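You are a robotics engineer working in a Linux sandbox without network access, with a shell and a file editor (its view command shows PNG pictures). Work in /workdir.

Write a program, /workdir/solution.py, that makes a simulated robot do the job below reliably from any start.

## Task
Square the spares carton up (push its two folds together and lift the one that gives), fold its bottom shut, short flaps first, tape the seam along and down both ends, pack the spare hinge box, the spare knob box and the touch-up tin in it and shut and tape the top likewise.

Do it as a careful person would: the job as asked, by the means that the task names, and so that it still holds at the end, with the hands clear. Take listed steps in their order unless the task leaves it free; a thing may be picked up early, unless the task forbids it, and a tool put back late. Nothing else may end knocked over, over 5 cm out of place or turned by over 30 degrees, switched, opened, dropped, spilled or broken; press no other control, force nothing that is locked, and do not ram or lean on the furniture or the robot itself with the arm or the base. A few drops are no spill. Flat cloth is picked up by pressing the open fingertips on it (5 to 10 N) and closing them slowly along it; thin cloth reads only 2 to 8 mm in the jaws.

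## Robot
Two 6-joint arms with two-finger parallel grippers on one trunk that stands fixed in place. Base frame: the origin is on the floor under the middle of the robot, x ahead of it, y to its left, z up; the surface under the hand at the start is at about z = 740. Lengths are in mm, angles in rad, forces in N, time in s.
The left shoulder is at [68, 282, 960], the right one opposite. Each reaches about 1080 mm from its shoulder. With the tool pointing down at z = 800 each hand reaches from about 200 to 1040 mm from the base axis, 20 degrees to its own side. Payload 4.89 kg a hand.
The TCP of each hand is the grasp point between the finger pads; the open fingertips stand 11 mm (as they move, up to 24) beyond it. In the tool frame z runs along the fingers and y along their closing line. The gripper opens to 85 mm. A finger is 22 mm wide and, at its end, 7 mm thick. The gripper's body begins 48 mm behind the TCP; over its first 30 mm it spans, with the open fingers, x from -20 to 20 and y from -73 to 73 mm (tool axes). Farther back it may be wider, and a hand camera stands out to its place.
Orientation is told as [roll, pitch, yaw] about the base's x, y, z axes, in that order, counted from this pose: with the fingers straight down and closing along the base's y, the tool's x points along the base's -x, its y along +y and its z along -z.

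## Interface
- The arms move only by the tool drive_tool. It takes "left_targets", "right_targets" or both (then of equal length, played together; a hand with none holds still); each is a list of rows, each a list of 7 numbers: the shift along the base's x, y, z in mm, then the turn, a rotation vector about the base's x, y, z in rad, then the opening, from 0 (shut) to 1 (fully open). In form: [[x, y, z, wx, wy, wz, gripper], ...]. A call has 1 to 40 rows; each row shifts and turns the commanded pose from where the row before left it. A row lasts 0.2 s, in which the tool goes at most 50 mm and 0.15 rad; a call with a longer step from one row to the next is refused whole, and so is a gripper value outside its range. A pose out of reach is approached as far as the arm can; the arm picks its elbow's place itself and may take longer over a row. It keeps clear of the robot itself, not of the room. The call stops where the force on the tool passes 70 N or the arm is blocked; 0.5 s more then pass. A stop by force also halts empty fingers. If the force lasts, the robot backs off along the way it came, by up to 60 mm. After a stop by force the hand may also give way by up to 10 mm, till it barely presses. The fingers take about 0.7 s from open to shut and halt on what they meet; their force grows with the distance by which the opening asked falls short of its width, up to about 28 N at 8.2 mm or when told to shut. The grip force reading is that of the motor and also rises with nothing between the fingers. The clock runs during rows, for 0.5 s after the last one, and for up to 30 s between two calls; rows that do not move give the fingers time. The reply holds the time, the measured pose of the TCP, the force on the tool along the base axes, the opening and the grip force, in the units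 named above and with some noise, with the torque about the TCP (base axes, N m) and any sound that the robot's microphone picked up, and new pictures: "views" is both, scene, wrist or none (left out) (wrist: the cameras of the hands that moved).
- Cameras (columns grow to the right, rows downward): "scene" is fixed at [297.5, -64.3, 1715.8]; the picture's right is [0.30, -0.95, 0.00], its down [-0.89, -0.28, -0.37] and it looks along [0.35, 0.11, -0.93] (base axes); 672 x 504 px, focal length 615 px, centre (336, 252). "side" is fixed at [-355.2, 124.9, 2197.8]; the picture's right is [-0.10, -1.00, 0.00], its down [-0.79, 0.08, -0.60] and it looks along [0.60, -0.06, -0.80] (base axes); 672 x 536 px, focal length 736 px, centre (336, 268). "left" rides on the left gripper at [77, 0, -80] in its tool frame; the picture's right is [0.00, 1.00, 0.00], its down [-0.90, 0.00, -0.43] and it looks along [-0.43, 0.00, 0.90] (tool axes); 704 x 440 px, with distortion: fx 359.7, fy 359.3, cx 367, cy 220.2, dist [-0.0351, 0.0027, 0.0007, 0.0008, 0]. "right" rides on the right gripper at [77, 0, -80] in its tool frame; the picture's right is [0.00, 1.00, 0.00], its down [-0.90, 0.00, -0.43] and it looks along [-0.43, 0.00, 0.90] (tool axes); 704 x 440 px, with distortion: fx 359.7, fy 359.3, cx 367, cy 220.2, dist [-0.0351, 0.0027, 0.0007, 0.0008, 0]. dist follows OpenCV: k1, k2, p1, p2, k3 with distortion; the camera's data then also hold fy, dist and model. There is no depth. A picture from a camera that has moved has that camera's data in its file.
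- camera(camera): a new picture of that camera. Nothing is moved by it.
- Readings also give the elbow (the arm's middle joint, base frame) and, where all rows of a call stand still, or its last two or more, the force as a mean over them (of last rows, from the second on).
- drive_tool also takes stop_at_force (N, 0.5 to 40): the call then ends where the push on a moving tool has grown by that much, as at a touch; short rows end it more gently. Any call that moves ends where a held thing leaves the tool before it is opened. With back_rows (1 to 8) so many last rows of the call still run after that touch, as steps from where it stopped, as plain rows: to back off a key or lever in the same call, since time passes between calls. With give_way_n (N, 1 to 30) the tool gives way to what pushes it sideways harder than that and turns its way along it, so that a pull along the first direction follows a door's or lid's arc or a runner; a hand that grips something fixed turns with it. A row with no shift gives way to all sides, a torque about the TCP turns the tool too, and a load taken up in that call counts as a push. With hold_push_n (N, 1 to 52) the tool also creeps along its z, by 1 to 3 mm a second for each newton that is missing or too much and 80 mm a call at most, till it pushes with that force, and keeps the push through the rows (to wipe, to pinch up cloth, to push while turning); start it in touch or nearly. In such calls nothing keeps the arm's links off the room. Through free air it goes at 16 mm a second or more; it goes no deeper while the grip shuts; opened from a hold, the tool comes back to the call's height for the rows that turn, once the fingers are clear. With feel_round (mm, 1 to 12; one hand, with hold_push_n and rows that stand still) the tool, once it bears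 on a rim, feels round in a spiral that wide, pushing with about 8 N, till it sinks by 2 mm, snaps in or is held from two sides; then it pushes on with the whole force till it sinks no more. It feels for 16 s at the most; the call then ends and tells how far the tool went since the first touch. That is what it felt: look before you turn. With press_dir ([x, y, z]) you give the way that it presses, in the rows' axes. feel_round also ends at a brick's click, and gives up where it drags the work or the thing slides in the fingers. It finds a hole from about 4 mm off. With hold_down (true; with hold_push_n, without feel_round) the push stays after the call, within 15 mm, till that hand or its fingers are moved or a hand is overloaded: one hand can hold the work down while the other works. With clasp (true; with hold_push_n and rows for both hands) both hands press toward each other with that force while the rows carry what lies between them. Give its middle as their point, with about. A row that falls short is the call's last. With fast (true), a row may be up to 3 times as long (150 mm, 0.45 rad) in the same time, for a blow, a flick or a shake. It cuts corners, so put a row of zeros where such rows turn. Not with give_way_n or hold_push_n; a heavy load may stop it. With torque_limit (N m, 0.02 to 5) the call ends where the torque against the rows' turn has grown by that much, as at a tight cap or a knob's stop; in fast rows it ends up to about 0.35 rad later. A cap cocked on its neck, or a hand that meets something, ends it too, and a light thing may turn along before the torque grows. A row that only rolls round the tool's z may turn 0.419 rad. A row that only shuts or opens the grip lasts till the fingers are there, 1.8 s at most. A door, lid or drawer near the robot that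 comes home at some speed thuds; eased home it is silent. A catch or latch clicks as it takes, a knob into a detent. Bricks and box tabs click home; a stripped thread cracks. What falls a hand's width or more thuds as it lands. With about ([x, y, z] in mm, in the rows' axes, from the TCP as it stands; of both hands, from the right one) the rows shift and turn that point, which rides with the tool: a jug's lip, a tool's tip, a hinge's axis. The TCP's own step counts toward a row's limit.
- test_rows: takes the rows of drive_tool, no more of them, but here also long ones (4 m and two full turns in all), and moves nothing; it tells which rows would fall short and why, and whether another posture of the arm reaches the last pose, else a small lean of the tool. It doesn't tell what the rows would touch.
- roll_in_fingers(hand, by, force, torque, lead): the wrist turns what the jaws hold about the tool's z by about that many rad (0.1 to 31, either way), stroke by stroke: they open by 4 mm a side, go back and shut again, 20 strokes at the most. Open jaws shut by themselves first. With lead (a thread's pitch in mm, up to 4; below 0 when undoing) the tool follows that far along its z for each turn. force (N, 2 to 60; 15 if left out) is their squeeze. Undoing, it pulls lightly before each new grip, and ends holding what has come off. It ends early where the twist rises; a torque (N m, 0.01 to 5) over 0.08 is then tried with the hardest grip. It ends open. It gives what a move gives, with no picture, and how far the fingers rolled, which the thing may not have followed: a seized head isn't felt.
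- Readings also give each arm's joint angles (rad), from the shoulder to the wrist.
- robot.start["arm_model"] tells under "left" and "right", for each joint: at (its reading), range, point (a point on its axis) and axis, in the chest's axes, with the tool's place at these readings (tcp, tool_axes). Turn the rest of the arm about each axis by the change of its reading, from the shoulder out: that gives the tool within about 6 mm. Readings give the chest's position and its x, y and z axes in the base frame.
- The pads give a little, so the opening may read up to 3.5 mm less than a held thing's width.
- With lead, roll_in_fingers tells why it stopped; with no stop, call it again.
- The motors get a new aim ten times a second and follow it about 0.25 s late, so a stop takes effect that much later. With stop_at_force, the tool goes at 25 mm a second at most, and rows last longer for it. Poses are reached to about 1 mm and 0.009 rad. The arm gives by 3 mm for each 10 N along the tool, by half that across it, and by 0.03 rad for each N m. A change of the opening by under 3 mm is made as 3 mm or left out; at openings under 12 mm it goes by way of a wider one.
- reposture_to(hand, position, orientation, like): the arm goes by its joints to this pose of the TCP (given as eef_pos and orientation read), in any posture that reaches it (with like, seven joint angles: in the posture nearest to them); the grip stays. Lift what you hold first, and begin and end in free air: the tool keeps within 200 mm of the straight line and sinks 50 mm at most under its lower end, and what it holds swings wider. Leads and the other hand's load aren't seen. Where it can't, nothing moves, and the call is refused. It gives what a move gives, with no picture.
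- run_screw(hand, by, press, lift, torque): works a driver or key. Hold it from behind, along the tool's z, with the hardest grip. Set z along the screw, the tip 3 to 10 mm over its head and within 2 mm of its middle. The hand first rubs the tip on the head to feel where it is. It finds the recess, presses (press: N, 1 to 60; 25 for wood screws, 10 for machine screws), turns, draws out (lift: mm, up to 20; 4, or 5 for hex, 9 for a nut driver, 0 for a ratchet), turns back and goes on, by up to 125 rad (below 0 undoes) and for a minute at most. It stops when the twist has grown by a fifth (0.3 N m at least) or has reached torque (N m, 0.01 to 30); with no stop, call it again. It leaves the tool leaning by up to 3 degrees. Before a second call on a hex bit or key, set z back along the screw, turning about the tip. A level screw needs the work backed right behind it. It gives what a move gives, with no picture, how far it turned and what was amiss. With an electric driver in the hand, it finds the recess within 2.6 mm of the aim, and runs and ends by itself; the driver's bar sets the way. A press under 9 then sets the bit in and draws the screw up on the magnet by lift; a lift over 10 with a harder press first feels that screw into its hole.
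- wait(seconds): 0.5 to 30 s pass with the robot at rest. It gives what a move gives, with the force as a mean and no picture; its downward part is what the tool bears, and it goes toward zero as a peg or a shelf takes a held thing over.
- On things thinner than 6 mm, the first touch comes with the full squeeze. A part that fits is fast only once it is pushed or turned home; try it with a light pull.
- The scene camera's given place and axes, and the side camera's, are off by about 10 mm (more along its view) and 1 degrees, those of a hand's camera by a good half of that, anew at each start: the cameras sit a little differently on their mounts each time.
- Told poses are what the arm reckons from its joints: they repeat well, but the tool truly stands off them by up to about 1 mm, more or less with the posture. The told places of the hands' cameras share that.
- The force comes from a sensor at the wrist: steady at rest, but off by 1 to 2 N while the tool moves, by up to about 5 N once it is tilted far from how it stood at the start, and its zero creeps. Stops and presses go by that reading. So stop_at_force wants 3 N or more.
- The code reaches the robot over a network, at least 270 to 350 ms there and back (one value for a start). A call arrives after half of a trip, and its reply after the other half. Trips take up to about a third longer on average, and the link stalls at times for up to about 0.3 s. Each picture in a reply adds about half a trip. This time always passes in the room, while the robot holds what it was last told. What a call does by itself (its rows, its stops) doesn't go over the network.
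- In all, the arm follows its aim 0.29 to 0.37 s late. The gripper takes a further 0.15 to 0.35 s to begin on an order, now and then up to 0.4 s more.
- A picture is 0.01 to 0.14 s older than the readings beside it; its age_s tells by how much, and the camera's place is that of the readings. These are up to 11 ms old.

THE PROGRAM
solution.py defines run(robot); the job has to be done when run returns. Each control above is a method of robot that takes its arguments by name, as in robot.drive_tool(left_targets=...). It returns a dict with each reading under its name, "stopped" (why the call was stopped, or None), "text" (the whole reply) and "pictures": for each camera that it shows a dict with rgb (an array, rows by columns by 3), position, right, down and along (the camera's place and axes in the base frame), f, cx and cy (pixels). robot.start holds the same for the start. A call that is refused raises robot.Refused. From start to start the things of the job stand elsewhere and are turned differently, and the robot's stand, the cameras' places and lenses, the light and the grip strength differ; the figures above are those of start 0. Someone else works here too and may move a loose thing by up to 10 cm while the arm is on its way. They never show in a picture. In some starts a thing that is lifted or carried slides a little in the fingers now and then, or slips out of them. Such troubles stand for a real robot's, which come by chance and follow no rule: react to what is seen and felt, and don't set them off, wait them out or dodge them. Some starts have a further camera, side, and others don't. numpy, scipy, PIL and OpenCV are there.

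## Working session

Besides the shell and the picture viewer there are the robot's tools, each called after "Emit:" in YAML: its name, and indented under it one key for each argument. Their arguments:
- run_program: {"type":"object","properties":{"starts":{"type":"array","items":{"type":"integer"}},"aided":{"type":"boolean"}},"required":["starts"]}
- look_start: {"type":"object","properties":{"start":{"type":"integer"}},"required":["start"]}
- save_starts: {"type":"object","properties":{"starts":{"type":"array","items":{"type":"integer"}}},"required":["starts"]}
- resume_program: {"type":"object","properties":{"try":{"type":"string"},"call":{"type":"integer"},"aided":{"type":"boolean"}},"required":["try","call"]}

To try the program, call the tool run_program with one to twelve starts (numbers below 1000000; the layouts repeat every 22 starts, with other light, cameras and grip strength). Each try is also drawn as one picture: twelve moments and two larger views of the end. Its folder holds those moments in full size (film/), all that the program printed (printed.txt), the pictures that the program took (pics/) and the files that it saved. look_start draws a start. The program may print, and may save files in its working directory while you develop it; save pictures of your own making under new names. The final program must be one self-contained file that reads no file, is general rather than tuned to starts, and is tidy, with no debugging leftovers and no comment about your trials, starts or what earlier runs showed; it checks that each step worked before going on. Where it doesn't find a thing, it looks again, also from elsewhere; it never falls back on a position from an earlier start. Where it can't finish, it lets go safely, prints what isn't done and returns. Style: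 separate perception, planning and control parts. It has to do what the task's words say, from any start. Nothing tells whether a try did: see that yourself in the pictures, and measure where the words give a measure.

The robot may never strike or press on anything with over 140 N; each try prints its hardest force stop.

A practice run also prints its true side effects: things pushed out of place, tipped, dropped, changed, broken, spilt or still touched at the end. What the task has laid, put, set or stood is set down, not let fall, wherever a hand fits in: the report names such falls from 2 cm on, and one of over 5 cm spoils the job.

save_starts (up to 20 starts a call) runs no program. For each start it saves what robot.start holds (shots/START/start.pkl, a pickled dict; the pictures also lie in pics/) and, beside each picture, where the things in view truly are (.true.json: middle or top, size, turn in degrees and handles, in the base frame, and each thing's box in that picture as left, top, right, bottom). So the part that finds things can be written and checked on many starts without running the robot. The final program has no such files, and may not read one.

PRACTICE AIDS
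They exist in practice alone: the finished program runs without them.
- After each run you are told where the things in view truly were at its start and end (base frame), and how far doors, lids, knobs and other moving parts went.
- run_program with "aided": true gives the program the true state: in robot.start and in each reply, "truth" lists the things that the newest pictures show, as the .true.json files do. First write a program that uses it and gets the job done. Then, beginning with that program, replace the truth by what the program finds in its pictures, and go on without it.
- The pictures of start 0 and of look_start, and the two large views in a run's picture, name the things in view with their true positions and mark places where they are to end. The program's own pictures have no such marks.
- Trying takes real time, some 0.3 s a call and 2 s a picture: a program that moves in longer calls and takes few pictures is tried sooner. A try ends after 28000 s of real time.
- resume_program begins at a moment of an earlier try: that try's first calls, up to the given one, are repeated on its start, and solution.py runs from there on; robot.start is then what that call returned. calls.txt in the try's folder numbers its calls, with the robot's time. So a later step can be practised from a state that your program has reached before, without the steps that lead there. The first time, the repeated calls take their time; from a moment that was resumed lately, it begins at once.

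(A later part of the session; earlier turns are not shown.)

```bash
cd /workdir; tail -n +420 src/b_perception.py
```

```text
    skin = np.random.default_rng(0).permutation(skin).astype(np.float32)
    return Patch(tint, skin[:, :3], skin[:, 3:])


def box_body(item, paint):
    """A coloured box with a label on most of its top and of one long side."""
    half = np.array([item.length, item.width, item.height]) / 2
    skin = cuboid_skin(-half, half, 6.7)
    _, y, z, _, normal_y, normal_z = skin.T
    label = ((normal_z > 0) & (y < half[1] / 2)) | ((normal_y < 0) & (z < half[2] / 2))
    return [patch(paint, skin[~label]), patch("print", skin[label])]


def tin_body(item):
    """A bright tin with a red band under its lid and a red line at its foot."""
    def stripe(middle, height, step):
        skin = cylinder_skin(Z * middle, item.width / 2 - 0.7, height, step)
        return patch("red stripe", skin[skin[:, 5] == 0])

    skin = cylinder_skin(0 * Z, item.width / 2 - 0.5, item.height, 4.2)
    plain = (skin[:, 5] != 0) | (np.abs(skin[:, 2] + 4) < 10)
    return [stripe(12.7, 7.0, 2.3), stripe(-18.0, 2.0, 4.0), patch("print", skin[plain])]


def gun_body():
    """The red handle and hub, and the tape on the roll and the roller; a plate hides part of the underside."""
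    roll = cylinder_skin(ROLL, ROLL_RADIUS, 50, 7.5)
    roll = roll[(roll[:, 5] > -0.5) | (roll[:, 1] > ROLL[1] + 8)]
    hub = np.linalg.norm(roll[:, :2] - ROLL[:2], axis=1) < 37
    handle = cuboid_skin((-152.5, -28, -13), (-18, -5, 13), 7.5)
    roller = cylinder_skin(ROLLER, ROLLER_RADIUS, 50, 7.5)
    return [patch("red paint", np.vstack([handle[handle[:, 3] < 0.5], roll[hub]])),
            patch("tape", np.vstack([roll[~hub], roller[roller[:, 3:5].sum(axis=1) > 0.5]]))]


BODIES = {HINGE_BOX: box_body(HINGE_BOX, "blue paint"), KNOB_BOX: box_body(KNOB_BOX, "green paint"),
          TIN: tin_body(TIN), GUN: gun_body()}  # the first patch has the colour that gives the thing away
SKINS = {thing: np.vstack([part.points for part in body]) for thing, body in BODIES.items()}
SKINS[GUN] = np.vstack([SKINS[GUN], [(0, -30, -29), (40, 15, -29), (140, -50, -29)]]).astype(np.float32)  # its plate
BODY_SEEN = 0.2  # the score from which a body counts as seen


def under_middle(thing, R):
    """How far a thing reaches down from its middle in one orientation, or in each of several."""
    return -(R[..., 2, :] @ SKINS[thing].T).min(axis=-1)


def foot_height(thing, pose):
    return float(pose.p[2] - under_middle(thing, pose.R) - TABLE_Z)


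def settled(thing, pose):
    """An item's pose made square with the table, if it is nearly so."""
    if thing is GUN:
        return pose
    R = axes(pose.R[:, 2], Z + 0.01 * X) if thing is TIN else pose.R
    nearest = np.argmax(np.abs(R[2]))
    axis = R[:, nearest] * np.sign(R[2, nearest])
    if angle_between(axis, Z) < rad(12):
        R = turn_onto(axis, Z) @ R
    return Pose(np.array([*pose.p[:2], TABLE_Z + foot_height(thing, pose) + under_middle(thing, R)]), R)


class BodyFit:
    """Finds the pose in which a thing best covers its colours in some views; blocks may hide parts of it."""

    def __init__(self, thing, views, blocks):
        self.thing, self.views, self.random = thing, views, np.random.default_rng(0)
        self.rays, self.depths = [], []
        for view in views:
            rows, columns = view.rgb.shape[:2]
            rays = view.directions(np.dstack(np.meshgrid(np.arange(0, columns, 2), np.arange(0, rows, 2)))) @ view.R.T
            depths = np.min([block.depths(view.position, rays) for block in blocks], axis=0, initial=5000)
            self.rays.append(rays)
            self.depths.append(cv2.resize(depths.reshape(rows // 2, -1).astype(np.float32), (columns, rows)))

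    def evidence(self, p, R, blur, thinning=1):
        """For each pose and patch, how much of what the views show agrees with it, and how much they show."""
        sums = np.zeros((2, len(p), len(BODIES[self.thing])))
        turns = R.transpose(0, 2, 1).astype(np.float32)
        for k, (tint, points, normals) in enumerate(BODIES[self.thing]):
            points, normals = p[:, None].astype(np.float32) + points[::thinning] @ turns, normals[::thinning] @ turns
            for view, depths in zip(self.views, self.depths):
                sight = view.position.astype(np.float32) - points
                distance = np.sqrt(np.einsum("ijk,ijk->ij", sight, sight))
                samples = view.sample(np.dstack([view.tint(tint, blur), depths]), points)
                verdict, free = np.moveaxis(np.nan_to_num(samples), 2, 0)
                weight = np.maximum(np.einsum("ijk,ijk->ij", normals, sight) / distance, 0) * (distance < free + 8)
                sums[:, :, k] += (weight * verdict).sum(axis=1), weight.sum(axis=1)
        return sums

    def seeds(self, near, reach, count=6000):
        """Random poses that put some point of the thing's telltale colour on a pixel of that colour."""
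        tint, points, _ = BODIES[self.thing][0]
        eyes, rays = [], []
        for view, all_rays in zip(self.views, self.rays):
            lit = (view.tint(tint)[::2, ::2].ravel() > 0) & (all_rays[:, 2] < -0.3)
            lit &= np.linalg.norm(np.cross(near - view.position, all_rays), axis=1) < reach
            eyes += [view.position] * lit.sum()
            rays += list(all_rays[lit])
        if not rays:
            return None
        pick = self.random.integers(len(rays), size=count)
        eyes, rays = np.array(eyes)[pick], np.array(rays)[pick]
        R = Rotation.random(count, self.random).as_matrix()
        R[::4] = Rotation.from_rotvec(np.outer(self.random.uniform(0, 2 * math.pi, len(R[::4])), Z)).as_matrix()
        feet = self.random.uniform(0, 190, count) * self.random.choice([0, 0, 0, 0.5, 1], count)
        offsets = np.einsum("ijk,ik->ij", R, points[self.random.integers(len(points), size=count)])
        heights = TABLE_Z + feet + under_middle(self.thing, R) + offsets[:, 2]
        p = eyes + rays * ((heights - eyes[:, 2]) / rays[:, 2])[:, None] - offsets
        within = np.linalg.norm(p - near, axis=1) < reach
        return (p[within], R[within]) if within.any() else None

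    def improve(self, p, R, step, thinning):
        """Moves each pose toward the best of some random ones about a step away."""
        levers = np.sqrt(SKINS[self.thing].var(axis=0).sum() - SKINS[self.thing].var(axis=0))

        def stepped(steps):
            turns = Rotation.from_rotvec((steps[..., 3:] / levers).reshape(-1, 3)).as_matrix()
            new_R = np.repeat(R, steps.shape[1], axis=0) @ turns
            new_p = (p[:, None] + steps[..., :3]).reshape(-1, 3)
            new_p[:, 2] = np.maximum(new_p[:, 2], TABLE_Z + under_middle(self.thing, new_R))
            return new_p, new_R

        steps = self.random.normal(0, step, (len(p), 24, 6))
        steps = np.concatenate([steps, -steps], axis=1)
        agreement = self.evidence(*stepped(steps), max(1.5, step * 0.6), thinning)[0].sum(axis=1).reshape(len(p), -1)
        best = np.argsort(-agreement, axis=1)[:, :8, None]
        return stepped(np.take_along_axis(steps, best, axis=1).mean(axis=1, keepdims=True))

    def find(self, near, reach):
        """The best pose within reach of a point, and its score."""
        seeds = self.seeds(near, reach)
        if seeds is None:
            return Pose(near, np.eye(3)), 0.0
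        p, R = seeds
        stages = (60, 9, 6, 6), (20, 6, 4, 8), (8, 3.5, 2, 12), (3, 2, 1, 16), (1, 1, 1, 16)
        for keep, step, thinning, rounds in stages:
            best = np.argsort(-self.evidence(p, R, max(1.5, step * 0.6), thinning)[0].sum(axis=1))[:keep]
            p, R = p[best], R[best]
            for _ in range(rounds):
                p, R = self.improve(p, R, step, thinning)
        agreed, shown = self.evidence(p, R, 1.0)[:, 0]
        score = min(agreed.sum() / (shown.sum() + 30), agreed[0] / (shown[0] + 5))
        return settled(self.thing, Pose(p[0], R[0])), float(score)


def roller_shift(view, hand, grip):
    """How far the tape gun's roller has moved by sliding and swinging in a hand that took it with this grip.

    It is told by the outline of the roll's hub; the result is infinite if that is not near its place.
    """
    def pose(slide, swing):
        return hand.then(Pose(0 * X, turn(Y, rad(swing)))).then(grip.inverse()).then(Pose(X * slide, np.eye(3)))

    hub = circle("red", ROLL + Z * 25, 36.5, 36)
    poses = [pose(*amounts) for amounts in itertools.product(np.arange(-12.0, 25.0), np.arange(-10.0, 10.1, 0.5))]
    inside, outside = (view.sample(view.tint(hub.tint, 2.0), np.array([p + points @ R.T for p, R, _ in poses]))
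                       for points in (hub.points - 2 * hub.outward, hub.points + 2 * hub.outward))
    scores = np.nan_to_num(np.tanh(0.6 * (inside - outside))).mean(axis=1)
    now, before = poses[scores.argmax()], pose(0, 0)
    trace_hand((np.array(list(itertools.product(np.arange(-12.0, 25.0), np.arange(-10.0, 10.1, 0.5))))[scores.argmax()], round(scores.max(), 2)), hand)
    return float(np.linalg.norm(now.p - before.p + (now.R - before.R) @ ROLLER)) if scores.max() > 0.3 else math.inf
```

```bash
cd /workdir; head -430 src/c_planning.py
```

```text
# ======================================================================================
# Planning: kinematics and clearance
# ======================================================================================

JOINT_RANGE = np.array([[-2.967, 2.967], [-1.658, 1.955], [0.035, 2.862],
                        [-1.152, 4.765], [0.05, 2.967], [-3.054, 3.054]])
RIGHT_BASE = np.array([60.0, -420.0, 960.0])  # the left arm is the right one's mirror image
MIRROR = np.diag([1.0, -1.0, 1.0])
UPPER_ARM, FOREARM, WRIST_LINK, TOOL_LENGTH = 425.0, 392.0, 100.0, 242.0
SIDE_STEPS = (138.0, -131.0, 127.0)  # sideways offsets at the shoulder, elbow and wrist
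FLANGE = np.array([[-1.0, 0, 0], [0, 0, 1], [0, 1, 0]])


def arm_base(hand):
    return MIRROR @ RIGHT_BASE if hand == "left" else RIGHT_BASE


def _about_x(a):
    c, s = math.cos(a), math.sin(a)
    return np.array([[1, 0, 0], [0, c, -s], [0, s, c]])


def _about_y(a):
    c, s = math.cos(a), math.sin(a)
    return np.array([[c, 0, s], [0, 1, 0], [-s, 0, c]])


def _about_z(a):
    c, s = math.cos(a), math.sin(a)
    return np.array([[c, -s, 0], [s, c, 0], [0, 0, 1]])


def arm_points(hand, q):
    """The corners of the arm's chain from its base to the TCP, and the tool's axes."""
    plane = _about_z(q[0])
    upper = plane @ _about_y(q[1])
    fore = upper @ _about_y(q[2])
    wrist = fore @ _about_y(-q[3])
    R = wrist @ _about_x(-q[4]) @ _about_y(q[5]) @ FLANGE
    side = plane[:, 1]
    points = np.cumsum([RIGHT_BASE, side * SIDE_STEPS[0], upper[:, 2] * UPPER_ARM, side * SIDE_STEPS[1],
                        fore[:, 2] * FOREARM, side * SIDE_STEPS[2], wrist[:, 0] * WRIST_LINK,
                        R[:, 2] * TOOL_LENGTH], axis=0)
    return (points @ MIRROR, MIRROR @ R @ MIRROR) if hand == "left" else (points, R)


def joints_for(hand, pose):
    """The six joint angles that reach a pose with the elbow up, or None."""
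    p, R = (MIRROR @ pose.p, MIRROR @ pose.R @ MIRROR) if hand == "left" else pose[:2]
    wrist = p - R[:, 2] * TOOL_LENGTH - RIGHT_BASE
    radius, side = math.hypot(wrist[0], wrist[1]), sum(SIDE_STEPS)
    if radius <= side:
        return None
    q0 = math.atan2(wrist[1], wrist[0]) - math.asin(side / radius)
    wrist, M = _about_z(-q0) @ wrist, _about_z(-q0) @ R @ FLANGE.T
    q4 = math.acos(np.clip(M[1, 1], -1, 1))
    pitch, q5 = math.atan2(-M[0, 1], -M[2, 1]), math.atan2(-M[1, 0], M[1, 2])
    x, z = wrist[0] - WRIST_LINK * math.cos(pitch), wrist[2] + WRIST_LINK * math.sin(pitch)
    bend = (x * x + z * z - UPPER_ARM ** 2 - FOREARM ** 2) / (2 * UPPER_ARM * FOREARM)
    if abs(bend) > 1:
        return None
    q2 = math.acos(bend)
    q1 = math.atan2(x, z) - math.atan2(FOREARM * math.sin(q2), UPPER_ARM + FOREARM * bend)
    middle = JOINT_RANGE[3].mean()
    return np.array([q0, q1, q2, middle + wrap(q1 + q2 - pitch - middle), q4, q5])


def joint_margin(q):
    """How far the nearest joint is from the end of its range."""
    if q is None:
        return -1.0
    return float(min((q - JOINT_RANGE[:, 0]).min(), (JOINT_RANGE[:, 1] - q).min()))


def reaches(hand, *poses, margin=0.15):
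    return all(joint_margin(joints_for(hand, pose)) >= margin for pose in poses)


def balls(a, b, radius, count):
    """A row of spheres (x, y, z, radius) from one point to another."""
    return np.column_stack([np.linspace(a, b, count), np.full(count, float(radius))])


def hand_balls(g):
    """Spheres round the gripper and its camera, in the tool's frame."""
    finger, link = 42.5 * g + 4, 39 + 11 * g
    return np.vstack([balls((0, 0, -255), (0, 0, -115), 43, 5),
                      balls((0, -link, -58), (0, link, -58), 23, 4),
                      balls((-38, 0, -100), (80, 0, -100), 26, 4),
                      balls((0, finger, -25), (0, finger, 4), 12, 3),
                      balls((0, -finger, -25), (0, -finger, 4), 12, 3)])


def arm_balls(hand, q, g, load=None):
    """Spheres round an arm from its upper arm on; a load's spheres are given in the tool's frame."""
    points, R = arm_points(hand, q)
    tool = hand_balls(g) if load is None else np.vstack([hand_balls(g), load])
    tool[:, :3] = points[-1] + tool[:, :3] @ R.T
    return np.vstack([balls(points[1], points[2], 58, 9), balls(points[2], points[3], 60, 3),
                      balls(points[3], points[4], 44, 10), balls(points[4], points[5], 49, 4),
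                      balls(points[5], points[6], 48, 3), tool])


TRUNK = np.vstack([balls((0, 0, 900), (20, 0, 1450), 50, 10), balls((60, -80, 1480), (60, 80, 1480), 75, 4),
                   balls((60, -330, 850), (60, 330, 850), 55, 12)])


def balls_gap(a, b):
    return float((np.linalg.norm(a[:, None, :3] - b[None, :, :3], axis=2) - a[:, None, 3] - b[None, :, 3]).min())


def leaflet_blocks(site, spare):
    """The leaflet's two leaves, with so many mm to spare along the table and across it."""
    _, spread, height = LEAFLET
    half = np.array([LEAFLET[0] + spare[0], spare[1], math.hypot(spread, height) / 2])
    slope = math.atan2(spread, height)
    return {name: Block(site.at(0, side * spread / 2, height / 2), site.R @ _about_x(side * slope), half)
            for name, side in (("leaflet's front", -1), ("leaflet's back", 1))}


def furniture(table):
    """The room that the leaflet may take up, what is behind it, and the cabinet, from the table's near corner."""
    return leaflet_blocks(table.shifted(440, 456), (50, 21)) | {
        "rack": Block.on(table, (-20, 850, 0), (900, 1300, 260)),
        "bin": Block.on(table, (300, 600, 0), (900, 850, 200)),
        "cabinet": Block.on(table, (-800, 415, -740), (-105, 1300, 160))}


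def table_block(table):
    return Block.on(table, (0, 0, -30), (1500, 1500, 0))


def thing_block(thing, pose):
    across = 2.3 if thing is TIN else 2
    return Block(pose.p, pose.R, np.array([thing.length / across, thing.width / across, thing.height / 2]))


def carton_block(site, form):
    corners = carton_panels(form).reshape(-1, 3)
    return Block.on(site, corners.min(axis=0), corners.max(axis=0))


def carton_boards(site, form):
    """A thin block for each of the carton's walls and flaps."""
    boards = []
    for panel in site.world(carton_panels(form)):
        a, b = panel[1] - panel[0], panel[3] - panel[0]
        R = axes(np.cross(a, b), a)
        boards.append(Block(panel.mean(axis=0), R, np.array([np.linalg.norm(a), np.linalg.norm(b), BOARD]) / 2))
    return boards


def thing_balls(thing, pose):
    """Spheres round a thing whose middle has this pose."""
    if thing is GUN:
        spheres = np.vstack([balls((-140, -16.5, 0), (-30, -16.5, 0), 18, 5), balls(ROLL, ROLL, 58, 1),
                             balls((60, -30, -15), (135, -40, -15), 18, 4)])
    else:
        spheres = balls(-X * (thing.length / 2 - 26), X * (thing.length / 2 - 26), 28, 3)
    return np.column_stack([pose.p + spheres[:, :3] @ pose.R.T, spheres[:, 3]])


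def clearance(joints, openings, blocks, loads=None, moving=HANDS):
    """The smallest gap from the arms to each other, and from the moving ones to the trunk and the blocks.

    A joint near the end of its range counts as a small gap, too.
    """
    arms = {hand: arm_balls(hand, q, openings[hand], (loads or {}).get(hand))
            for hand, q in joints.items() if q is not None}
    gaps = [balls_gap(*arms.values())] if len(arms) == 2 else []
    for hand in joints.keys() & moving:
        gaps.append(150 * joint_margin(joints[hand]))
        if hand in arms:
            gaps += [block.gap(arms[hand]) for block in blocks] + [balls_gap(arms[hand][9:], TRUNK)]
    return min(gaps)


def pose_clearance(poses, blocks, loads=None):
    return clearance({hand: joints_for(hand, pose) for hand, pose in poses.items()},
                     {hand: 1.0 if pose.g is None else pose.g for hand, pose in poses.items()}, blocks, loads)


def first_free(hand, poses, blocks):
    """The first of the poses that leaves the arm enough room."""
    for pose in poses:
        if pose_clearance({hand: pose}, blocks) >= 15:
            return pose
    raise Trouble(f"no room for the {hand} arm")


def rest_pose(hand):
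    """Out of the way, high at the robot's side."""
    side = 1 if hand == "left" else -1
    return Pose(np.array([430.0, side * 520.0, 1170.0]), TOOL_DOWN)


def way_out(hand, pose, blocks, loads):
    """A hand's pose, raised as far as is needed for the hand and its load to be out of the blocks."""
    if pose_clearance({hand: pose}, blocks, loads) > -10:
        return pose
    higher = (pose.moved(Z * height) for height in range(20, 240, 20))
    return next((free for free in higher if pose_clearance({hand: free}, blocks, loads) >= 5), pose)


def plan_travel(start, goal, openings, blocks, loads):
    """Poses for both hands that lead through free air, by the joints, to the goal poses.

    start holds both hands' poses, goal those of the hands that are to move.
    """
    def raised(poses, height):
        lifted = {hand: poses[hand].moved(Z * height) for hand in goal}
        return {hand: pose if reaches(hand, pose) else poses[hand] for hand, pose in lifted.items()}

    if not all(reaches(hand, pose, margin=0.03) for hand, pose in goal.items()):
        raise Trouble("a pose is out of reach")
    rest = {hand: rest_pose(hand) for hand in goal}
    low, high = sorted((start, goal), key=lambda poses: sum(poses[hand].p[2] for hand in goal))
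    options = [[], [raised(low, 80)], [raised(high, 80)], [raised(start, 80), raised(goal, 80)],
               [raised(start, 180), raised(goal, 180)], [rest], [raised(start, 100), rest, raised(goal, 100)]]
    options += [[{hand: rest[hand]}, {other: goal[other]}] for hand in goal for other in goal if other != hand]
    options += [[{other: goal[other]}] for other in goal if len(goal) == 2]

    def sweep(vias):
        now, states = {hand: joints_for(hand, start[hand]) for hand in HANDS}, []
        for via in [*vias, goal]:
            then = {**now, **{hand: joints_for(hand, pose) for hand, pose in via.items()}}
            if any(q is None for q in [*now.values(), *then.values()]):
                return []
            count = 1 + int(max(np.abs(then[hand] - now[hand]).max() for hand in HANDS) / 0.12)
            states += [{hand: now[hand] + (then[hand] - now[hand]) * k / count for hand in HANDS}
                       for k in range(1, count + 1)]
            now = then
        return states

    ends = min(clearance({hand: joints_for(hand, poses[hand]) for hand in HANDS}, openings, blocks, loads, goal)
               for poses in (start, {**start, **goal}))
    best_gap, best = -5.0 + min(ends, 0.0), None
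    for vias in options:
        states = sweep(vias)
        gap = min((clearance(state, openings, blocks, loads, goal) for state in states), default=-math.inf)
        if gap > best_gap:
            best_gap, best = gap, states
        if best_gap >= min(8.0 if loads.keys() & goal else 25.0, ends - 2.0):
            break
    if best is None:
        raise Trouble("no free way for the arms")
    path = [{hand: arm_points(hand, state[hand]) for hand in goal} for state in best[:-1]]
    return [{hand: Pose(points[-1], R, goal[hand].g) for hand, (points, R) in step.items()} for step in path] + [goal]


def plan_carry(hand, poses, goal, blocks, loads):
    """Poses that take a held thing to the goal straight, as low as there is room and tipping it no more than needed.

    poses holds where both hands are. The result is None if there is no such way.
    """
    start, whole = poses[hand], goal.R @ poses[hand].R.T
    tip = turn_between(np.eye(3), turn_onto(whole[2], Z))
    spin = turn_between(turn_by(tip), whole)[2]
    now, openings = {hand: joints_for(hand, poses[hand]) for hand in HANDS}, {hand: poses[hand].g for hand in HANDS}

    def gap(q):
        return clearance(now | {hand: q}, openings, blocks, loads, [hand])

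    needed = min(8.0, *(gap(joints_for(hand, pose)) - 2 for pose in (start, goal)))
    for rise, angle in itertools.product((None, 0, 40, 120, 200), (spin, spin - math.copysign(2 * math.pi, spin))):
        a, b = (pose.p if rise is None else np.array([*pose.p[:2], max(start.p[2], goal.p[2]) + rise])
                for pose in (start, goal))
        count = 2 + int(max(np.linalg.norm(b - a) / 28, math.hypot(angle, np.linalg.norm(tip)) / 0.12))
        path = [Pose(a + (b - a) * t, turn(Z, angle * t) @ turn_by(tip * t) @ start.R)
                for t in np.linspace(0, 1, count)]
        joints = [joints_for(hand, pose) for pose in (start, *path, goal)]
        free = all(q is not None and gap(q) >= needed for q in joints)
        if free and np.abs(np.diff(joints[1:-1], axis=0)).max() < 0.5:
            return [{hand: pose} for pose in (*path, goal)]
    return None


# ======================================================================================
# Planning: where the hands go in each step
# ======================================================================================

ENDS = (("left", -1.0), ("right", 1.0))  # which hand works at which end of the carton
SIDES = (("left", 1.0), ("right", -1.0))  # ... and at which of its long sides


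def tip_length(g):
    """How far the fingertips stand beyond the TCP at an opening."""
    return float(np.interp(g, [0.2, 0.4, 0.6, 0.8, 1.0], [24, 23, 21, 17, 11]))


def tips_on(point, normal, R, g):
    """The pose in which the fingertips' leading edge touches a surface at this point."""
    edge = 11 * np.clip(-6 * (normal @ R[:, 0]), -1, 1)
    return Pose(point - R[:, 2] * tip_length(g) - R[:, 0] * edge, R, g)


def leaning(out, lean):
    """Fingers down, with the wrist leaning outward and the camera on the outer side."""
    return axes(-Z * math.cos(lean) - out * math.sin(lean), out)


def fold_poses(flat, gap=0.0, height=0.0, right_lean=rad(1)):
    """The fingers' flanks beside the two folds of the flat carton."""
    reach = {"left": LENGTH / 2, "right": LENGTH / 2 + WIDTH - 10 * math.tan(right_lean - rad(1))}
    poses = {}
    for hand, sign in ENDS:
        R = leaning(flat.e1 * sign, right_lean if hand == "right" else rad(1))
        tip = flat.at(sign * (reach[hand] + gap), 0, 2 + height)
        poses[hand] = Pose(tip - R[:, 2] * 23 + R[:, 0] * 11, R, 0.4)
    return poses


def opening_poses(site, angle, squeeze=0.0, ease=0.0):
    """The right hand behind the rising fold and the left at the other, with the end walls at this many degrees."""
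    flat = fold_poses(site)
    fold = site.at(LENGTH / 2 + WIDTH * math.cos(rad(angle)), 0, 4 + WIDTH * math.sin(rad(angle)))
    R = turn(site.e2, -rad(np.interp(angle, [25, 90, 150], [0, 42, 55]))) @ flat["right"].R
    aside, overlap = np.interp(angle, [6, 45], [11.5, 14]), np.interp(angle, [6, 45], [14, 10])
    right = Pose(fold + R[:, 0] * (aside - squeeze) - R[:, 2] * (overlap + ease), R, 0.4)
    tilt = turn(site.e2, -rad(np.interp(angle, [30, 100], [0, 30])))
    heel = -Z * 23 - site.e1 * 11
    left = Pose(flat["left"].p + heel - tilt @ heel + site.e1 * squeeze, tilt @ flat["left"].R, 0.4)
    return {"left": left, "right": right}


CLASP_LEAN = rad(32)
CLASP_SWING = (rad(52), rad(-38))  # where a quarter turn of the hands begins and ends
CARRY_SWING = rad(18)


def clasp_poses(site, height, swing, gaps=(0.0, 0.0), back=0.0):
    """Both hands' fingertips on the middles of the end walls; swing leans them toward the robot."""
    up, poses = turn(site.e1, swing) @ Z, {}
    for (hand, sign), gap in zip(ENDS, gaps):
        out = site.e1 * sign
        R = axes(-up * math.cos(CLASP_LEAN) - out * math.sin(CLASP_LEAN), out)
        poses[hand] = tips_on(site.at(sign * (LENGTH / 2 + BOARD + gap), 0, height), out, R, 0.8).backed(back)
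    return poses


def flap_tips(crease, out, angle, radius, lean, g, gap=0.0):
    """Fingertips on the outside of a flap that is bent inward by this many degrees from upright."""
    along = Z * math.cos(rad(angle)) - out * math.sin(rad(angle))
    normal = out * math.cos(rad(angle)) + Z * math.sin(rad(angle))
    return tips_on(crease + along * radius + normal * (BOARD + gap), normal, leaning(out, lean), g)


OVERBEND = 168.0  # degrees


def short_flap_poses(site, middle, angle, gap=0.0):
    """Both hands on the short flaps; middle is the height of the middle of the walls."""
    lean = rad(np.interp(angle, [120, 170], [25, 0]))
    return {hand: flap_tips(site.at(sign * LENGTH / 2, 0, middle + SHORT_CREASE), site.e1 * sign,
                            angle, 55, lean, 0.6, gap) for hand, sign in ENDS}


def long_flap_poses(site, middle, angle, gap=0.0):
    """Both hands on the faces of the long flaps, in line with each other."""
    return {hand: flap_tips(site.at(0, sign * WIDTH / 2, middle + LONG_CREASE), site.e2 * sign,
                            angle, 58, rad(25), 1.0, gap) for hand, sign in SIDES}


def seam_hold_pose(site, middle, gap=0.0):
    """The left hand's fingers, one on each long flap, near the left end."""
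    return tips_on(site.at(-70, 0, middle + HALF_SHUT + gap), Z, leaning(-site.e1, rad(45)), 0.8)


def side_hold_pose(site, middle, gap=0.0):
    """The left hand's fingers on the far long flap, out of the tape gun's way."""
    out = site.e2 * math.cos(rad(35)) - site.e1 * math.sin(rad(35))
    return tips_on(site.at(0, 68, middle + HALF_SHUT + gap), Z, leaning(out, rad(38)), 0.15)


GUN_SLANT = rad(48)  # the hand leans back over the handle, which then rests against the palm
GUN_IN_TOOL = axes(-Z * math.cos(GUN_SLANT) + X * math.sin(GUN_SLANT), X).T
GUN_GRIP = Pose(HANDLE, GUN_IN_TOOL.T)  # the hand's pose, from the gun's middle
GUN_LOAD = thing_balls(GUN, GUN_GRIP.inverse())
GUN_CARRY = 45.0  # how high the gun is carried as it lies
GUN_OPENING = 0.6
GUN_SPARE_PLACE = (750, 140)  # on the table, where it has room however far it sticks out of the hand
TILT_FIRST, TILT_LAST = 70.0, -10.0  # degrees, at the end wall where the tape begins and where it ends
TAPE_LEG = 66.0


def gun_grasp_pose(gun):
    return flat_pose(GUN, gun).then(GUN_GRIP)


def holds_gun_level(hand):
    return angle_between(hand.R @ GUN_IN_TOOL[:, 2], Z) < 0.3


def can_grasp(grasp):
    """Whether the right arm reaches a grip on the tape gun, with its wrist rolled the same way as for taping."""
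    return (reaches("right", grasp, grasp.backed(90), grasp.moved(Z * 90), margin=0.25)
            and joints_for("right", grasp)[5] > 0)


def gun_drag_pose(gun):
    """A grip on the end of the handle, turned as far as the arm needs to reach a gun that lies far off; or None."""
    butt = gun.shifted(-120, HANDLE[1])
    for yaw in (0, -5, 5, -10, 10, -15, 15, -20, -25):
        pose = Pose(butt.at(0, 0, GUN.height / 2), butt.shifted(0, 0, rad(yaw)).R @ GUN_IN_TOOL.T)
        if can_grasp(pose):
            return pose
    return None


def gun_rest(home, spare=0.0):
    """The place most like the gun's own at which the arm can lay it down and take it up, with reach to spare."""
    toward = unit((RIGHT_BASE - home.origin) * (1, 1, 0))
    for share in np.arange(0, 3, 0.05):
        for sign in (-1, 1):
            site = Site(home.origin + toward * 50 * share, home.yaw + sign * rad(26) * share)
            if can_grasp(gun_grasp_pose(site)):
                return Site(site.origin + toward * spare, site.yaw)
    raise Trouble("the tape gun's place is out of reach")


class Station(NamedTuple):
    """A place of the roller's middle (along the carton, height), the way off the card there, and the gun's tilt."""
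    place: np.ndarray
    normal: np.ndarray
    tilt: float


def seam_stations(top):
    """The roller's way in parts: up the right end and onto the top, along it, over its left edge, and down that end."""
    end = LENGTH / 2 + BOARD
```

```bash
cd /workdir; tail -n +431 src/c_planning.py
```

```text
    def station(along, height, degrees, tilt):
        normal = np.array([math.cos(rad(degrees)), math.sin(rad(degrees))])
        return Station(np.array([along, height]) + normal * ROLLER_RADIUS, normal, tilt)

    leg, corner = np.linspace(top - TAPE_LEG, top - 6, 6), (20, 45, 70, 90)
    first = ([station(end, height, 0, TILT_FIRST) for height in leg]
             + [station(end - 1, top - 1, angle, TILT_FIRST) for angle in corner]
             + [station(along, top, 90, TILT_FIRST) for along in (112, 98, 80, 60)])
    second = [station(along, top, 90, np.interp(along, [-10, 50], [TILT_LAST, TILT_FIRST]))
              for along in (50, 38, 26, 14, 2, -10, -28, -46, -64, -82, -98, -112)]
    return (first, second, [station(1 - end, top - 1, 180 - angle, TILT_LAST) for angle in corner[::-1]],
            [station(-end, height, 180, TILT_LAST) for height in leg[::-1]])


def taping_pose(site, along, height, tilt):
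    """The right hand's pose with the gun upright over the seam and its roller's middle at this place."""
    slope = rad(50 + tilt)
    nose = site.e1 * math.cos(slope) - Z * math.sin(slope)
    back = site.e1 * math.sin(slope) + Z * math.cos(slope)
    gun = np.column_stack([nose, back, np.cross(nose, back)])
    return Pose(site.at(along, 0, height) + gun @ (HANDLE - ROLLER), gun @ GUN_IN_TOOL.T, 0.0)


def staging_poses(table, site, top):
    """Beside the carton's right end: the gun level, nose to the back; then upright at the last and the first tilt."""
    place = taping_pose(site, LENGTH / 2 + BOARD + 45, max(top - TAPE_LEG, 90), TILT_FIRST).p
    flat = Pose(table.at(table.local(place)[0], 100, GUN.height / 2 + GUN_CARRY),
                gun_grasp_pose(table.shifted(0, 0, rad(100))).R)
    return [flat] + [Pose(place, taping_pose(site, 0, 0, tilt).R) for tilt in (TILT_LAST, TILT_FIRST)]


HOVER = 80.0  # how high over its grasp the hand looks at an item
CARRY_HEIGHT = 55.0
OVER_FLAPS = 220.0


def item_grasp_pose(place, item, height=0.0):
    """From above across the item's width; place.e1 runs along its length, on the camera's side.

    A box is taken off its middle and the tin with a leaning wrist, so that the hand fits between the long flaps.
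    """
    aside, depth, lean = (0, 2, rad(19)) if item is TIN else (10, 13, 0.0)
    return Pose(place.at(aside, 0, item.height - depth + height), leaning(place.e1, lean))


def item_opening(item):
    return (item.width + 14) / 85


def choose_grasp(item, site, blocks, hand_now):
    """The way round to take an item that leaves the hand most room for the least turning, and that room."""
    yaws = np.arange(12) * math.pi / 6 if item is TIN else (site.yaw, site.yaw + math.pi)

    def room(place):
        grasp = item_grasp_pose(place, item).opened(item_opening(item))
        return min(25, *(pose_clearance({"left": grasp.moved(Z * height)}, blocks) for height in (0, HOVER)))

    def turning(place):
        return np.linalg.norm(turn_between(hand_now.R, item_grasp_pose(place, item).R))

    place = max((Site(site.origin, yaw) for yaw in yaws), key=lambda place: room(place) - turning(place))
    return place, room(place)


def packing_place(site, item):
    """Where an item lies in the carton, and how high its foot is.

    All lie across the middle, the small box on the large one, where the short flaps swing past them.
    """
    across, yaw, foot = {HINGE_BOX: (-31.5, 90, BOARD), KNOB_BOX: (-31.5, 90, BOARD + HINGE_BOX.height),
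                         TIN: (53, -90, BOARD)}[item]
    return site.shifted(0, across, rad(yaw)), foot


def is_packed(item, pose, site):
    """Whether an item stands near enough to its place in the carton to leave room for the others and the flaps."""
    place, foot = packing_place(site, item)
    along, across, up = np.abs((pose.p - flat_pose(item, place, foot).p) @ site.R)
    if up > 9 or angle_between(pose.R[:, 2], Z) > rad(12):
        return False
    if item is TIN:
        return along < 26 and across < 110
    return along < 9 and across < 7 and abs(wrap(site_under(pose).yaw - place.yaw, math.pi)) < rad(10)


PARKING_LANE = 90.0  # from the table's left edge; this strip leads past the leaflet
LANE_END = 310.0  # from the table's front edge


def in_lane(table, point):
    along, back, _ = table.local(point)
    return along < 170 and back > LANE_END


def packing_way(table, site, item, now):
    """The hand's poses from where it lifted an item, out of the parking lane and over the far flap into the carton."""
    place, foot = packing_place(site, item)
    grasp, way = item_grasp_pose(place, item), []
    over = grasp.moved(Z * OVER_FLAPS + (site.origin - place.origin) / 2)
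    if in_lane(table, now.p):
        end = table.at(PARKING_LANE, LANE_END, now.p[2] - TABLE_Z)
        way = [Pose(end, now.R), Pose(site.at(-20, 135, over.p[2] - TABLE_Z), grasp.R)]
    return way + [over], [grasp.moved(Z * 110), grasp.moved(Z * foot)]


def is_parked(table, site):
    along, back, _ = table.local(site.origin)
    return along < 160 and back > 450


def overpasses(table, item, sites):
    """Over how many of the other items at these sites an item has to pass, now or later, if it is parked first."""
    way = np.linspace(sites[item].origin, table.at(PARKING_LANE, LANE_END), 20)
    return sum(ITEMS.index(other) > ITEMS.index(item) or np.linalg.norm(way - site.origin, axis=1).min() < 70
               for other, site in sites.items() if other is not item)


def parking_place(table, item, blocks):
    """The farthest free place on the strip of table to the left of the leaflet."""
    for back in range(690, 450, -10):
        place = table.shifted(PARKING_LANE, back, math.pi)
        grasp = item_grasp_pose(place, item).opened(item_opening(item))
        if pose_clearance({"left": grasp}, blocks) >= 12:
            return place
    raise Trouble(f"no free place for the {item.name}")


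CAMERA_PLACE = np.array([77.0, 0.0, -80.0])  # of a hand's camera, in the tool's frame
CLEAR_SIGHT = axes((-0.25, 0.0, 0.968), Y)  # the line of sight that passes well over the fingers


def look_pose(eye, target, right):
    """The pose that puts the hand's camera at eye, looking at target, with this way to the picture's right."""
    R = axes(target - eye, right) @ CLEAR_SIGHT.T
    return Pose(eye - R @ CAMERA_PLACE, R, 1.0)


def overhead_poses(hand, target, distance, right, aside=0 * X):
    """Poses that look down on a point: from above and this far aside, then from more and more toward the shoulder."""
    home = unit((arm_base(hand) - target) * (1, 1, 0))
    for slant, farther in itertools.product(np.radians([0, 8, 16, 24, 32, 40]), (0, 90)):
        eye = target + aside + (distance + farther) * (Z * math.cos(slant) + home * math.sin(slant))
        for roll in (0, 180, 30, -30, 150, -150):
            yield look_pose(eye, target, turn(Z, rad(roll)) @ right)


def end_view_poses(hand, site, form, higher=0.0):
    """Poses that look at the hand's end of the opened carton from outside and above."""
    sign = dict(ENDS)[hand]
    end, top = (carton_panels(form)[..., 0] * sign).max(), form.top + higher
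    for out, up in ((150, 170), (115, 200), (70, 230)):
        for aside in (0, 50, -50, 100, -100):
            yield look_pose(site.at(sign * (end + out), aside, top + up), site.at(sign * end, 0, form.top - 30),
                            -site.e2 * sign)


AHEAD = Site((300, 0), rad(-45))  # round here the search for the table's corner begins
LOOKOUTS = {"left": ((170, 190), (430, 170), (90, 560)), "right": ((800, 200),)}  # places on the table


def calibration_poses(hand, table):
    """Views of the leaflet from all sides, with the wrist rolled this way and that."""
    spots = {"left": [(110, 150, 320, 90), (200, 90, 400, 30), (290, 20, 290, 0), (410, 40, 300, -60),
                      (300, 170, 400, -90)],
             "right": [(660, 100, 320, -45), (470, 170, 420, -90), (450, 10, 290, 0), (270, 110, 340, 30),
                       (360, 70, 400, 90)]}
    target = table.at(420, 380, 110)
    for *place, roll in spots[hand]:
        eye = table.at(*place)
        yield look_pose(eye, target, turn(target - eye, rad(roll)) @ -table.e1)


def _turning_gaps(site, blocks):
    first, last = CLASP_SWING
    yield pose_clearance(fold_poses(site, 12), blocks)
    yield pose_clearance(clasp_poses(site, HALF_WIDE, first, (15, 85), 30), blocks)
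    for height, swing in ((HALF_OPEN, first), (HALF_OPEN, last), (HALF_SHUT, last), (HALF_OPEN, CARRY_SWING)):
        yield pose_clearance(clasp_poses(site, height, swing, (15, 15), 50), blocks)
        yield pose_clearance(clasp_poses(site, height, swing), blocks)


def _taping_gaps(site, blocks):
    loads, wall = {"right": GUN_LOAD}, LENGTH / 2 + BOARD + ROLLER_RADIUS
    for middle in (HALF_OPEN, HALF_SHUT):
        top = middle + HALF_SHUT
        for along, height in ((-wall, top + 12), (-wall, top - TAPE_LEG)):
            yield 15 + pose_clearance({"left": side_hold_pose(site, middle),
                                       "right": taping_pose(site, along, height, TILT_LAST)}, blocks, loads)
        yield pose_clearance({"left": seam_hold_pose(site, middle),
                              "right": taping_pose(site, wall + 25, top - TAPE_LEG, TILT_FIRST)}, blocks, loads)
        yield pose_clearance(clasp_poses(site, middle, CARRY_SWING, (15, 15), 50), blocks)
        yield pose_clearance(short_flap_poses(site, middle, 0, 15), blocks)
        yield pose_clearance(long_flap_poses(site, middle, 0, 15), blocks)


def choose_site(table, gaps, yaws):
    """The place near the table's front edge that leaves the arms the most room in the given poses."""
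    blocks, least, best = furniture(table).values(), math.inf, None
    for along in range(180, 460, 20):
        for yaw in yaws:
            site = table.shifted(along, 140, rad(yaw))
            crowding = sum(math.exp(-gap / 8) for gap in gaps(site, blocks))
            if crowding < least:
                least, best = crowding, site
    if min(gaps(best, blocks)) < 0:
        raise Trouble("no room to work on the table")
    return best


def choose_sites(table):
    """Where the carton is squared and turned over, and where it is folded, packed and taped."""
    return choose_site(table, _turning_gaps, (-20, -27, -34)), choose_site(table, _taping_gaps, (0, 4, 8, -4))



# ======================================================================================
# Planning: setting a fallen thing right
# ======================================================================================

TIGHT = -4.0  # the spheres round a hand are this much larger than the hand
BACK_OFF = {"left": 55.0, "right": 80.0}
EASY_REACH = 870.0  # from an arm's base; within it the hand can point straight down


class Rescue(NamedTuple):
    """The hand's poses on its way to a fallen thing, the thing's width there, and the hand's pose to let it go."""
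    way_in: list
    width: float
    release: Pose


def pinches(thing):
    """Where a thing can be gripped, from its middle: the point, the closing line and the width there."""
    if thing is GUN:
        for along, aside in itertools.product((0, -30), (0, -6, 6)):
            yield HANDLE + X * along + Z * aside, Y, HANDLE_WIDTH
        for k in range(12):
            yield ROLL + turn(Z, k * math.pi / 6) @ X * 38 - Z * 2, Z, ROLL_HEIGHT
    elif thing is TIN:
        for k in range(12):
            yield from ((Z * height, turn(Z, k * math.pi / 12) @ X, thing.width) for height in (10, -10))
            yield turn(Z, k * math.pi / 6) @ X * 14, Z, thing.height
    else:
        for along, aside in itertools.product(np.array([0, -1, 1]) * (thing.length / 2 - 18), (-1, 1)):
            yield X * along + Z * aside * 8, Y, thing.width
            yield X * along + Y * aside * 15, Z, thing.height


@functools.cache
def grips(thing):
    """The hand's poses on a thing, from its middle, in which only the fingers touch it; each with its width there."""
    skin, found = np.column_stack([SKINS[thing][::3], np.zeros(len(SKINS[thing][::3]))]), []
    for (point, line, width), angle, side in itertools.product(pinches(thing), np.arange(32) * math.pi / 16, (-1, 1)):
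        along = turn(line, angle) @ (X if abs(line[2]) > 0.5 else Z)
        grip = Pose(point, axes(along, np.cross(line * side, along)), (width + (26 if thing is GUN else 13)) / 85)
        body = hand_balls(grip.g)[:-6]
        if balls_gap(np.column_stack([grip.p + body[:, :3] @ grip.R.T, body[:, 3]]), skin) >= TIGHT:
            found.append((grip, width))
    return found


def clears_table(pose):
    """Whether the hand's body and fingertips are clear of the table, also as the fingers close."""
    up, body = pose.R[2], hand_balls(pose.g)[:-6]
    tips = np.abs(up[:2]) @ (11, 42.5 * pose.g + 7) - up[2] * tip_length(pose.g - 0.15)
    return up[2] < 0.3 and pose.p[2] - TABLE_Z > max(tips + 0.5, (body[:, 3] - body[:, :3] @ up).max() + TIGHT)


def room_at(hand, pose, blocks):
    """The room that the arm has in a pose low over the table, and on its way back from there."""
    backed = pose.backed(BACK_OFF[hand])
    if not (clears_table(pose) and reaches(hand, pose, backed, backed.moved(Z * 60))):
        return -math.inf
    if arm_points(hand, joints_for(hand, pose))[0][:-1, 2].min() < TABLE_Z + 60:
        return -math.inf
    return min(pose_clearance({hand: pose}, blocks), pose_clearance({hand: backed}, blocks))


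def can_take(thing, site, blocks):
    """Whether a thing that lies flat at this site can be taken in the usual way."""
    if thing is not GUN:
        return choose_grasp(thing, site, blocks, rest_pose("left"))[1] >= 0
    grasp = gun_grasp_pose(site).opened(GUN_OPENING)
    return can_grasp(grasp) and room_at("right", grasp, blocks) >= 0


def ways_up(thing, up):
    """The ways up, in its own frame, in which to set down a thing that now has this way up; the best first.

    A thing that is let go with a little of the turn still to come tips the rest by itself. Where it
    cannot be laid flat at once, it is stood on its end first. Last, it may just be moved.
    """
    tipping = [turn(np.cross(Z, up), rad(short)) @ Z for short in (15, 30, 43)] if -0.7 < up[2] < 0.5 else []
    return [Z, *tipping, *([GUN_STANDING] if thing is GUN else [X, -X]), up]


def spare_spots(thing, table, near, blocks):
    """Free places on the table for a thing, the nearest to a site first."""
    if thing is GUN:
        spots = [near] + [Site(table.at(along, back), near.yaw) for along in range(560, 841, 70) for back in (150, 210)]
        radius = 65
    else:
        spots = [Site(table.at(along, back), near.yaw) for along in range(90, 600, 40) for back in range(90, 700, 40)]
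        radius = thing.length / 2 + 40
    free = [spot for spot in spots if all(block.gap(balls(*[spot.at(0, 0, 8)] * 2, radius, 1)) > 0 for block in blocks)]
    return sorted(free, key=near.distance)[:12]


def rescue_ways_in(thing, pose, blocks, boards):
    """Ways for the hand from free air to a grip on a fallen thing, the best first: the poses, the grip and the width.

    In boards, the carton is a set of walls; in blocks it is solid.
    """
    hand, ways = thing.hand, []
    for grip, width in grips(thing):
        grasp = pose.then(grip)
        room = room_at(hand, grasp, boards)
        if room < TIGHT:
            continue
        for height in (40, 100, 160, 220):
            above = grasp.backed(BACK_OFF[hand]).moved(Z * height)
            room = min(room, *(pose_clearance({hand: way}, boards) for way in (above, grasp.moved(Z * height))))
            if room < TIGHT or pose_clearance({hand: above}, blocks) >= 10:
                break
        if width == HANDLE_WIDTH:
            strain = 20 * abs(math.asin(grip.R[0, 2]) - GUN_SLANT) + 0.2 * np.linalg.norm(grip.p - HANDLE)
        else:
            strain = 5 * angle_between(grasp.R[:, 2], -Z) + 0.1 * np.linalg.norm(grip.p) + 0.3 * (pose.p - grasp.p)[2]
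        if room >= TIGHT:
            ways.append((strain - min(room, 8), [above, grasp.backed(BACK_OFF[hand]), grasp], grip, width))
    return [way[1:] for way in sorted(ways, key=lambda way: way[0])]


def has_straight_way(thing, grip, start, goal):
    """Whether the arm can turn a thing that it holds with this grip straight from one pose to another."""
    poses = {hand: rest_pose(hand).opened(1.0) for hand in HANDS} | {thing.hand: start.then(grip).moved(Z * 70)}
    return plan_carry(thing.hand, poses, goal.then(grip).moved(Z * 70), [], {}) is not None


def set_downs(thing, level, ways, spots, blocks):
    """A level pose turned and shifted to the spots, each time with the ways whose grips can set a thing down so."""
    def fitting(rest):
        return (way for way in ways if room_at(thing.hand, rest.then(way[1]), blocks) >= 0)

    for spot, yaw in itertools.product(spots, (0, 3, -3, 6, 1, -1, 2, -2, 4, -4, 5, -5)):
        rest = Pose(spot.origin * (1, 1, 0), turn(Z, spot.yaw + yaw * math.pi / 6)).then(level)
        if ways and all(block.gap(thing_balls(thing, rest)) >= 5 for block in blocks):
            yield rest, fitting(rest)


def rescue_within(moves, straight, thing, pose, spots, blocks, boards):
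    """The first of at most so many moves, all straight ones if so asked, that set a fallen thing right; or None."""
    ways = rescue_ways_in(thing, pose, blocks, boards)
    for up in ways_up(thing, pose.R[2]):
        upright, level = up[2] > 0.7, turn_onto(up, Z)
        level = Pose(Z * (TABLE_Z + under_middle(thing, level)), level)
        usable = [way for way in ways if (upright or moves > 1) and clears_table(level.then(way[1]))][:24]
        options = ((rest, way) for rest, fitting in set_downs(thing, level, usable, spots, blocks)
                   for way in itertools.islice(
                       (way for way in fitting if not straight or has_straight_way(thing, way[1], pose, rest)), 1))
        for rest, (way_in, grip, width) in itertools.islice(options, None if upright else 36 // moves ** 2):
            if (can_take(thing, site_under(rest), blocks) if upright
                    else rescue_within(moves - 1, straight, thing, rest, spots[:3], blocks, boards)):
                return Rescue(way_in, width, rest.then(grip))
    return None


def plan_rescue(thing, pose, spots, blocks, boards):
    """The first move of the simplest way to set a fallen thing right at one of the spots; or None."""
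    rescues = (rescue_within(moves, straight, thing, pose, spots, blocks, boards)
               for straight in (True, False) for moves in (1, 2, 3))
    return next(filter(None, rescues), None)


def plan_drag(thing, pose, table, blocks, boards):
    """The hand's poses (above, first, last) to press on a cramped or far thing and slide it free; or None."""
    hand, skin = thing.hand, pose.p + SKINS[thing] @ pose.R.T
    walls = [board for board in boards if board.middle[2] + np.abs(board.R[2]) @ board.half > skin[:, 2].min() + 8]
    ways = [turn(Z, k * math.pi / 8) @ table.e1 for k in range(16)]

    def room(shift):
        spheres = thing_balls(thing, pose.moved(shift))
        reach = EASY_REACH - np.linalg.norm((pose.p + shift - arm_base(hand))[:2])
        return min(40, reach / 2, table.local(spheres[:, :3])[:, :2].min() - 25, *(wall.gap(spheres) for wall in walls))

    def presses(shift):
        point = pose.p + unit(shift) * 8
        top = skin[np.linalg.norm((skin - point)[:, :2], axis=1) < 16, 2].max()
        for lean, out in itertools.product(np.radians([0, 12, 24, 36, 48]), ways):
            yield tips_on(np.array([*point[:2], top]), Z, leaning(out, lean), 0.2)

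    cramped = room(0 * X)
    shifts = [way * length for way in ways for length in (15, 25, 40, 60, 90, 130)
              if room(way * length) > cramped + 8
              and min(room(way * part) for part in range(5, length, 10)) > min(cramped, 3) - 2]
    for shift in sorted(shifts, key=lambda shift: 0.05 * np.linalg.norm(shift) - room(shift))[:8]:
        for first in presses(shift):
            rises = (rise for rise in (50, 120, 190) if pose_clearance({hand: first.moved(Z * rise)}, blocks) >= 10)
            rise = next(rises, 220)
            if all(pose_clearance({hand: first.moved(step + Z * height)}, boards) >= 0
                   for step in (0 * X, shift) for height in (0, rise / 2, rise)):
                return first.moved(Z * rise), first, first.moved(shift)
    return None
```

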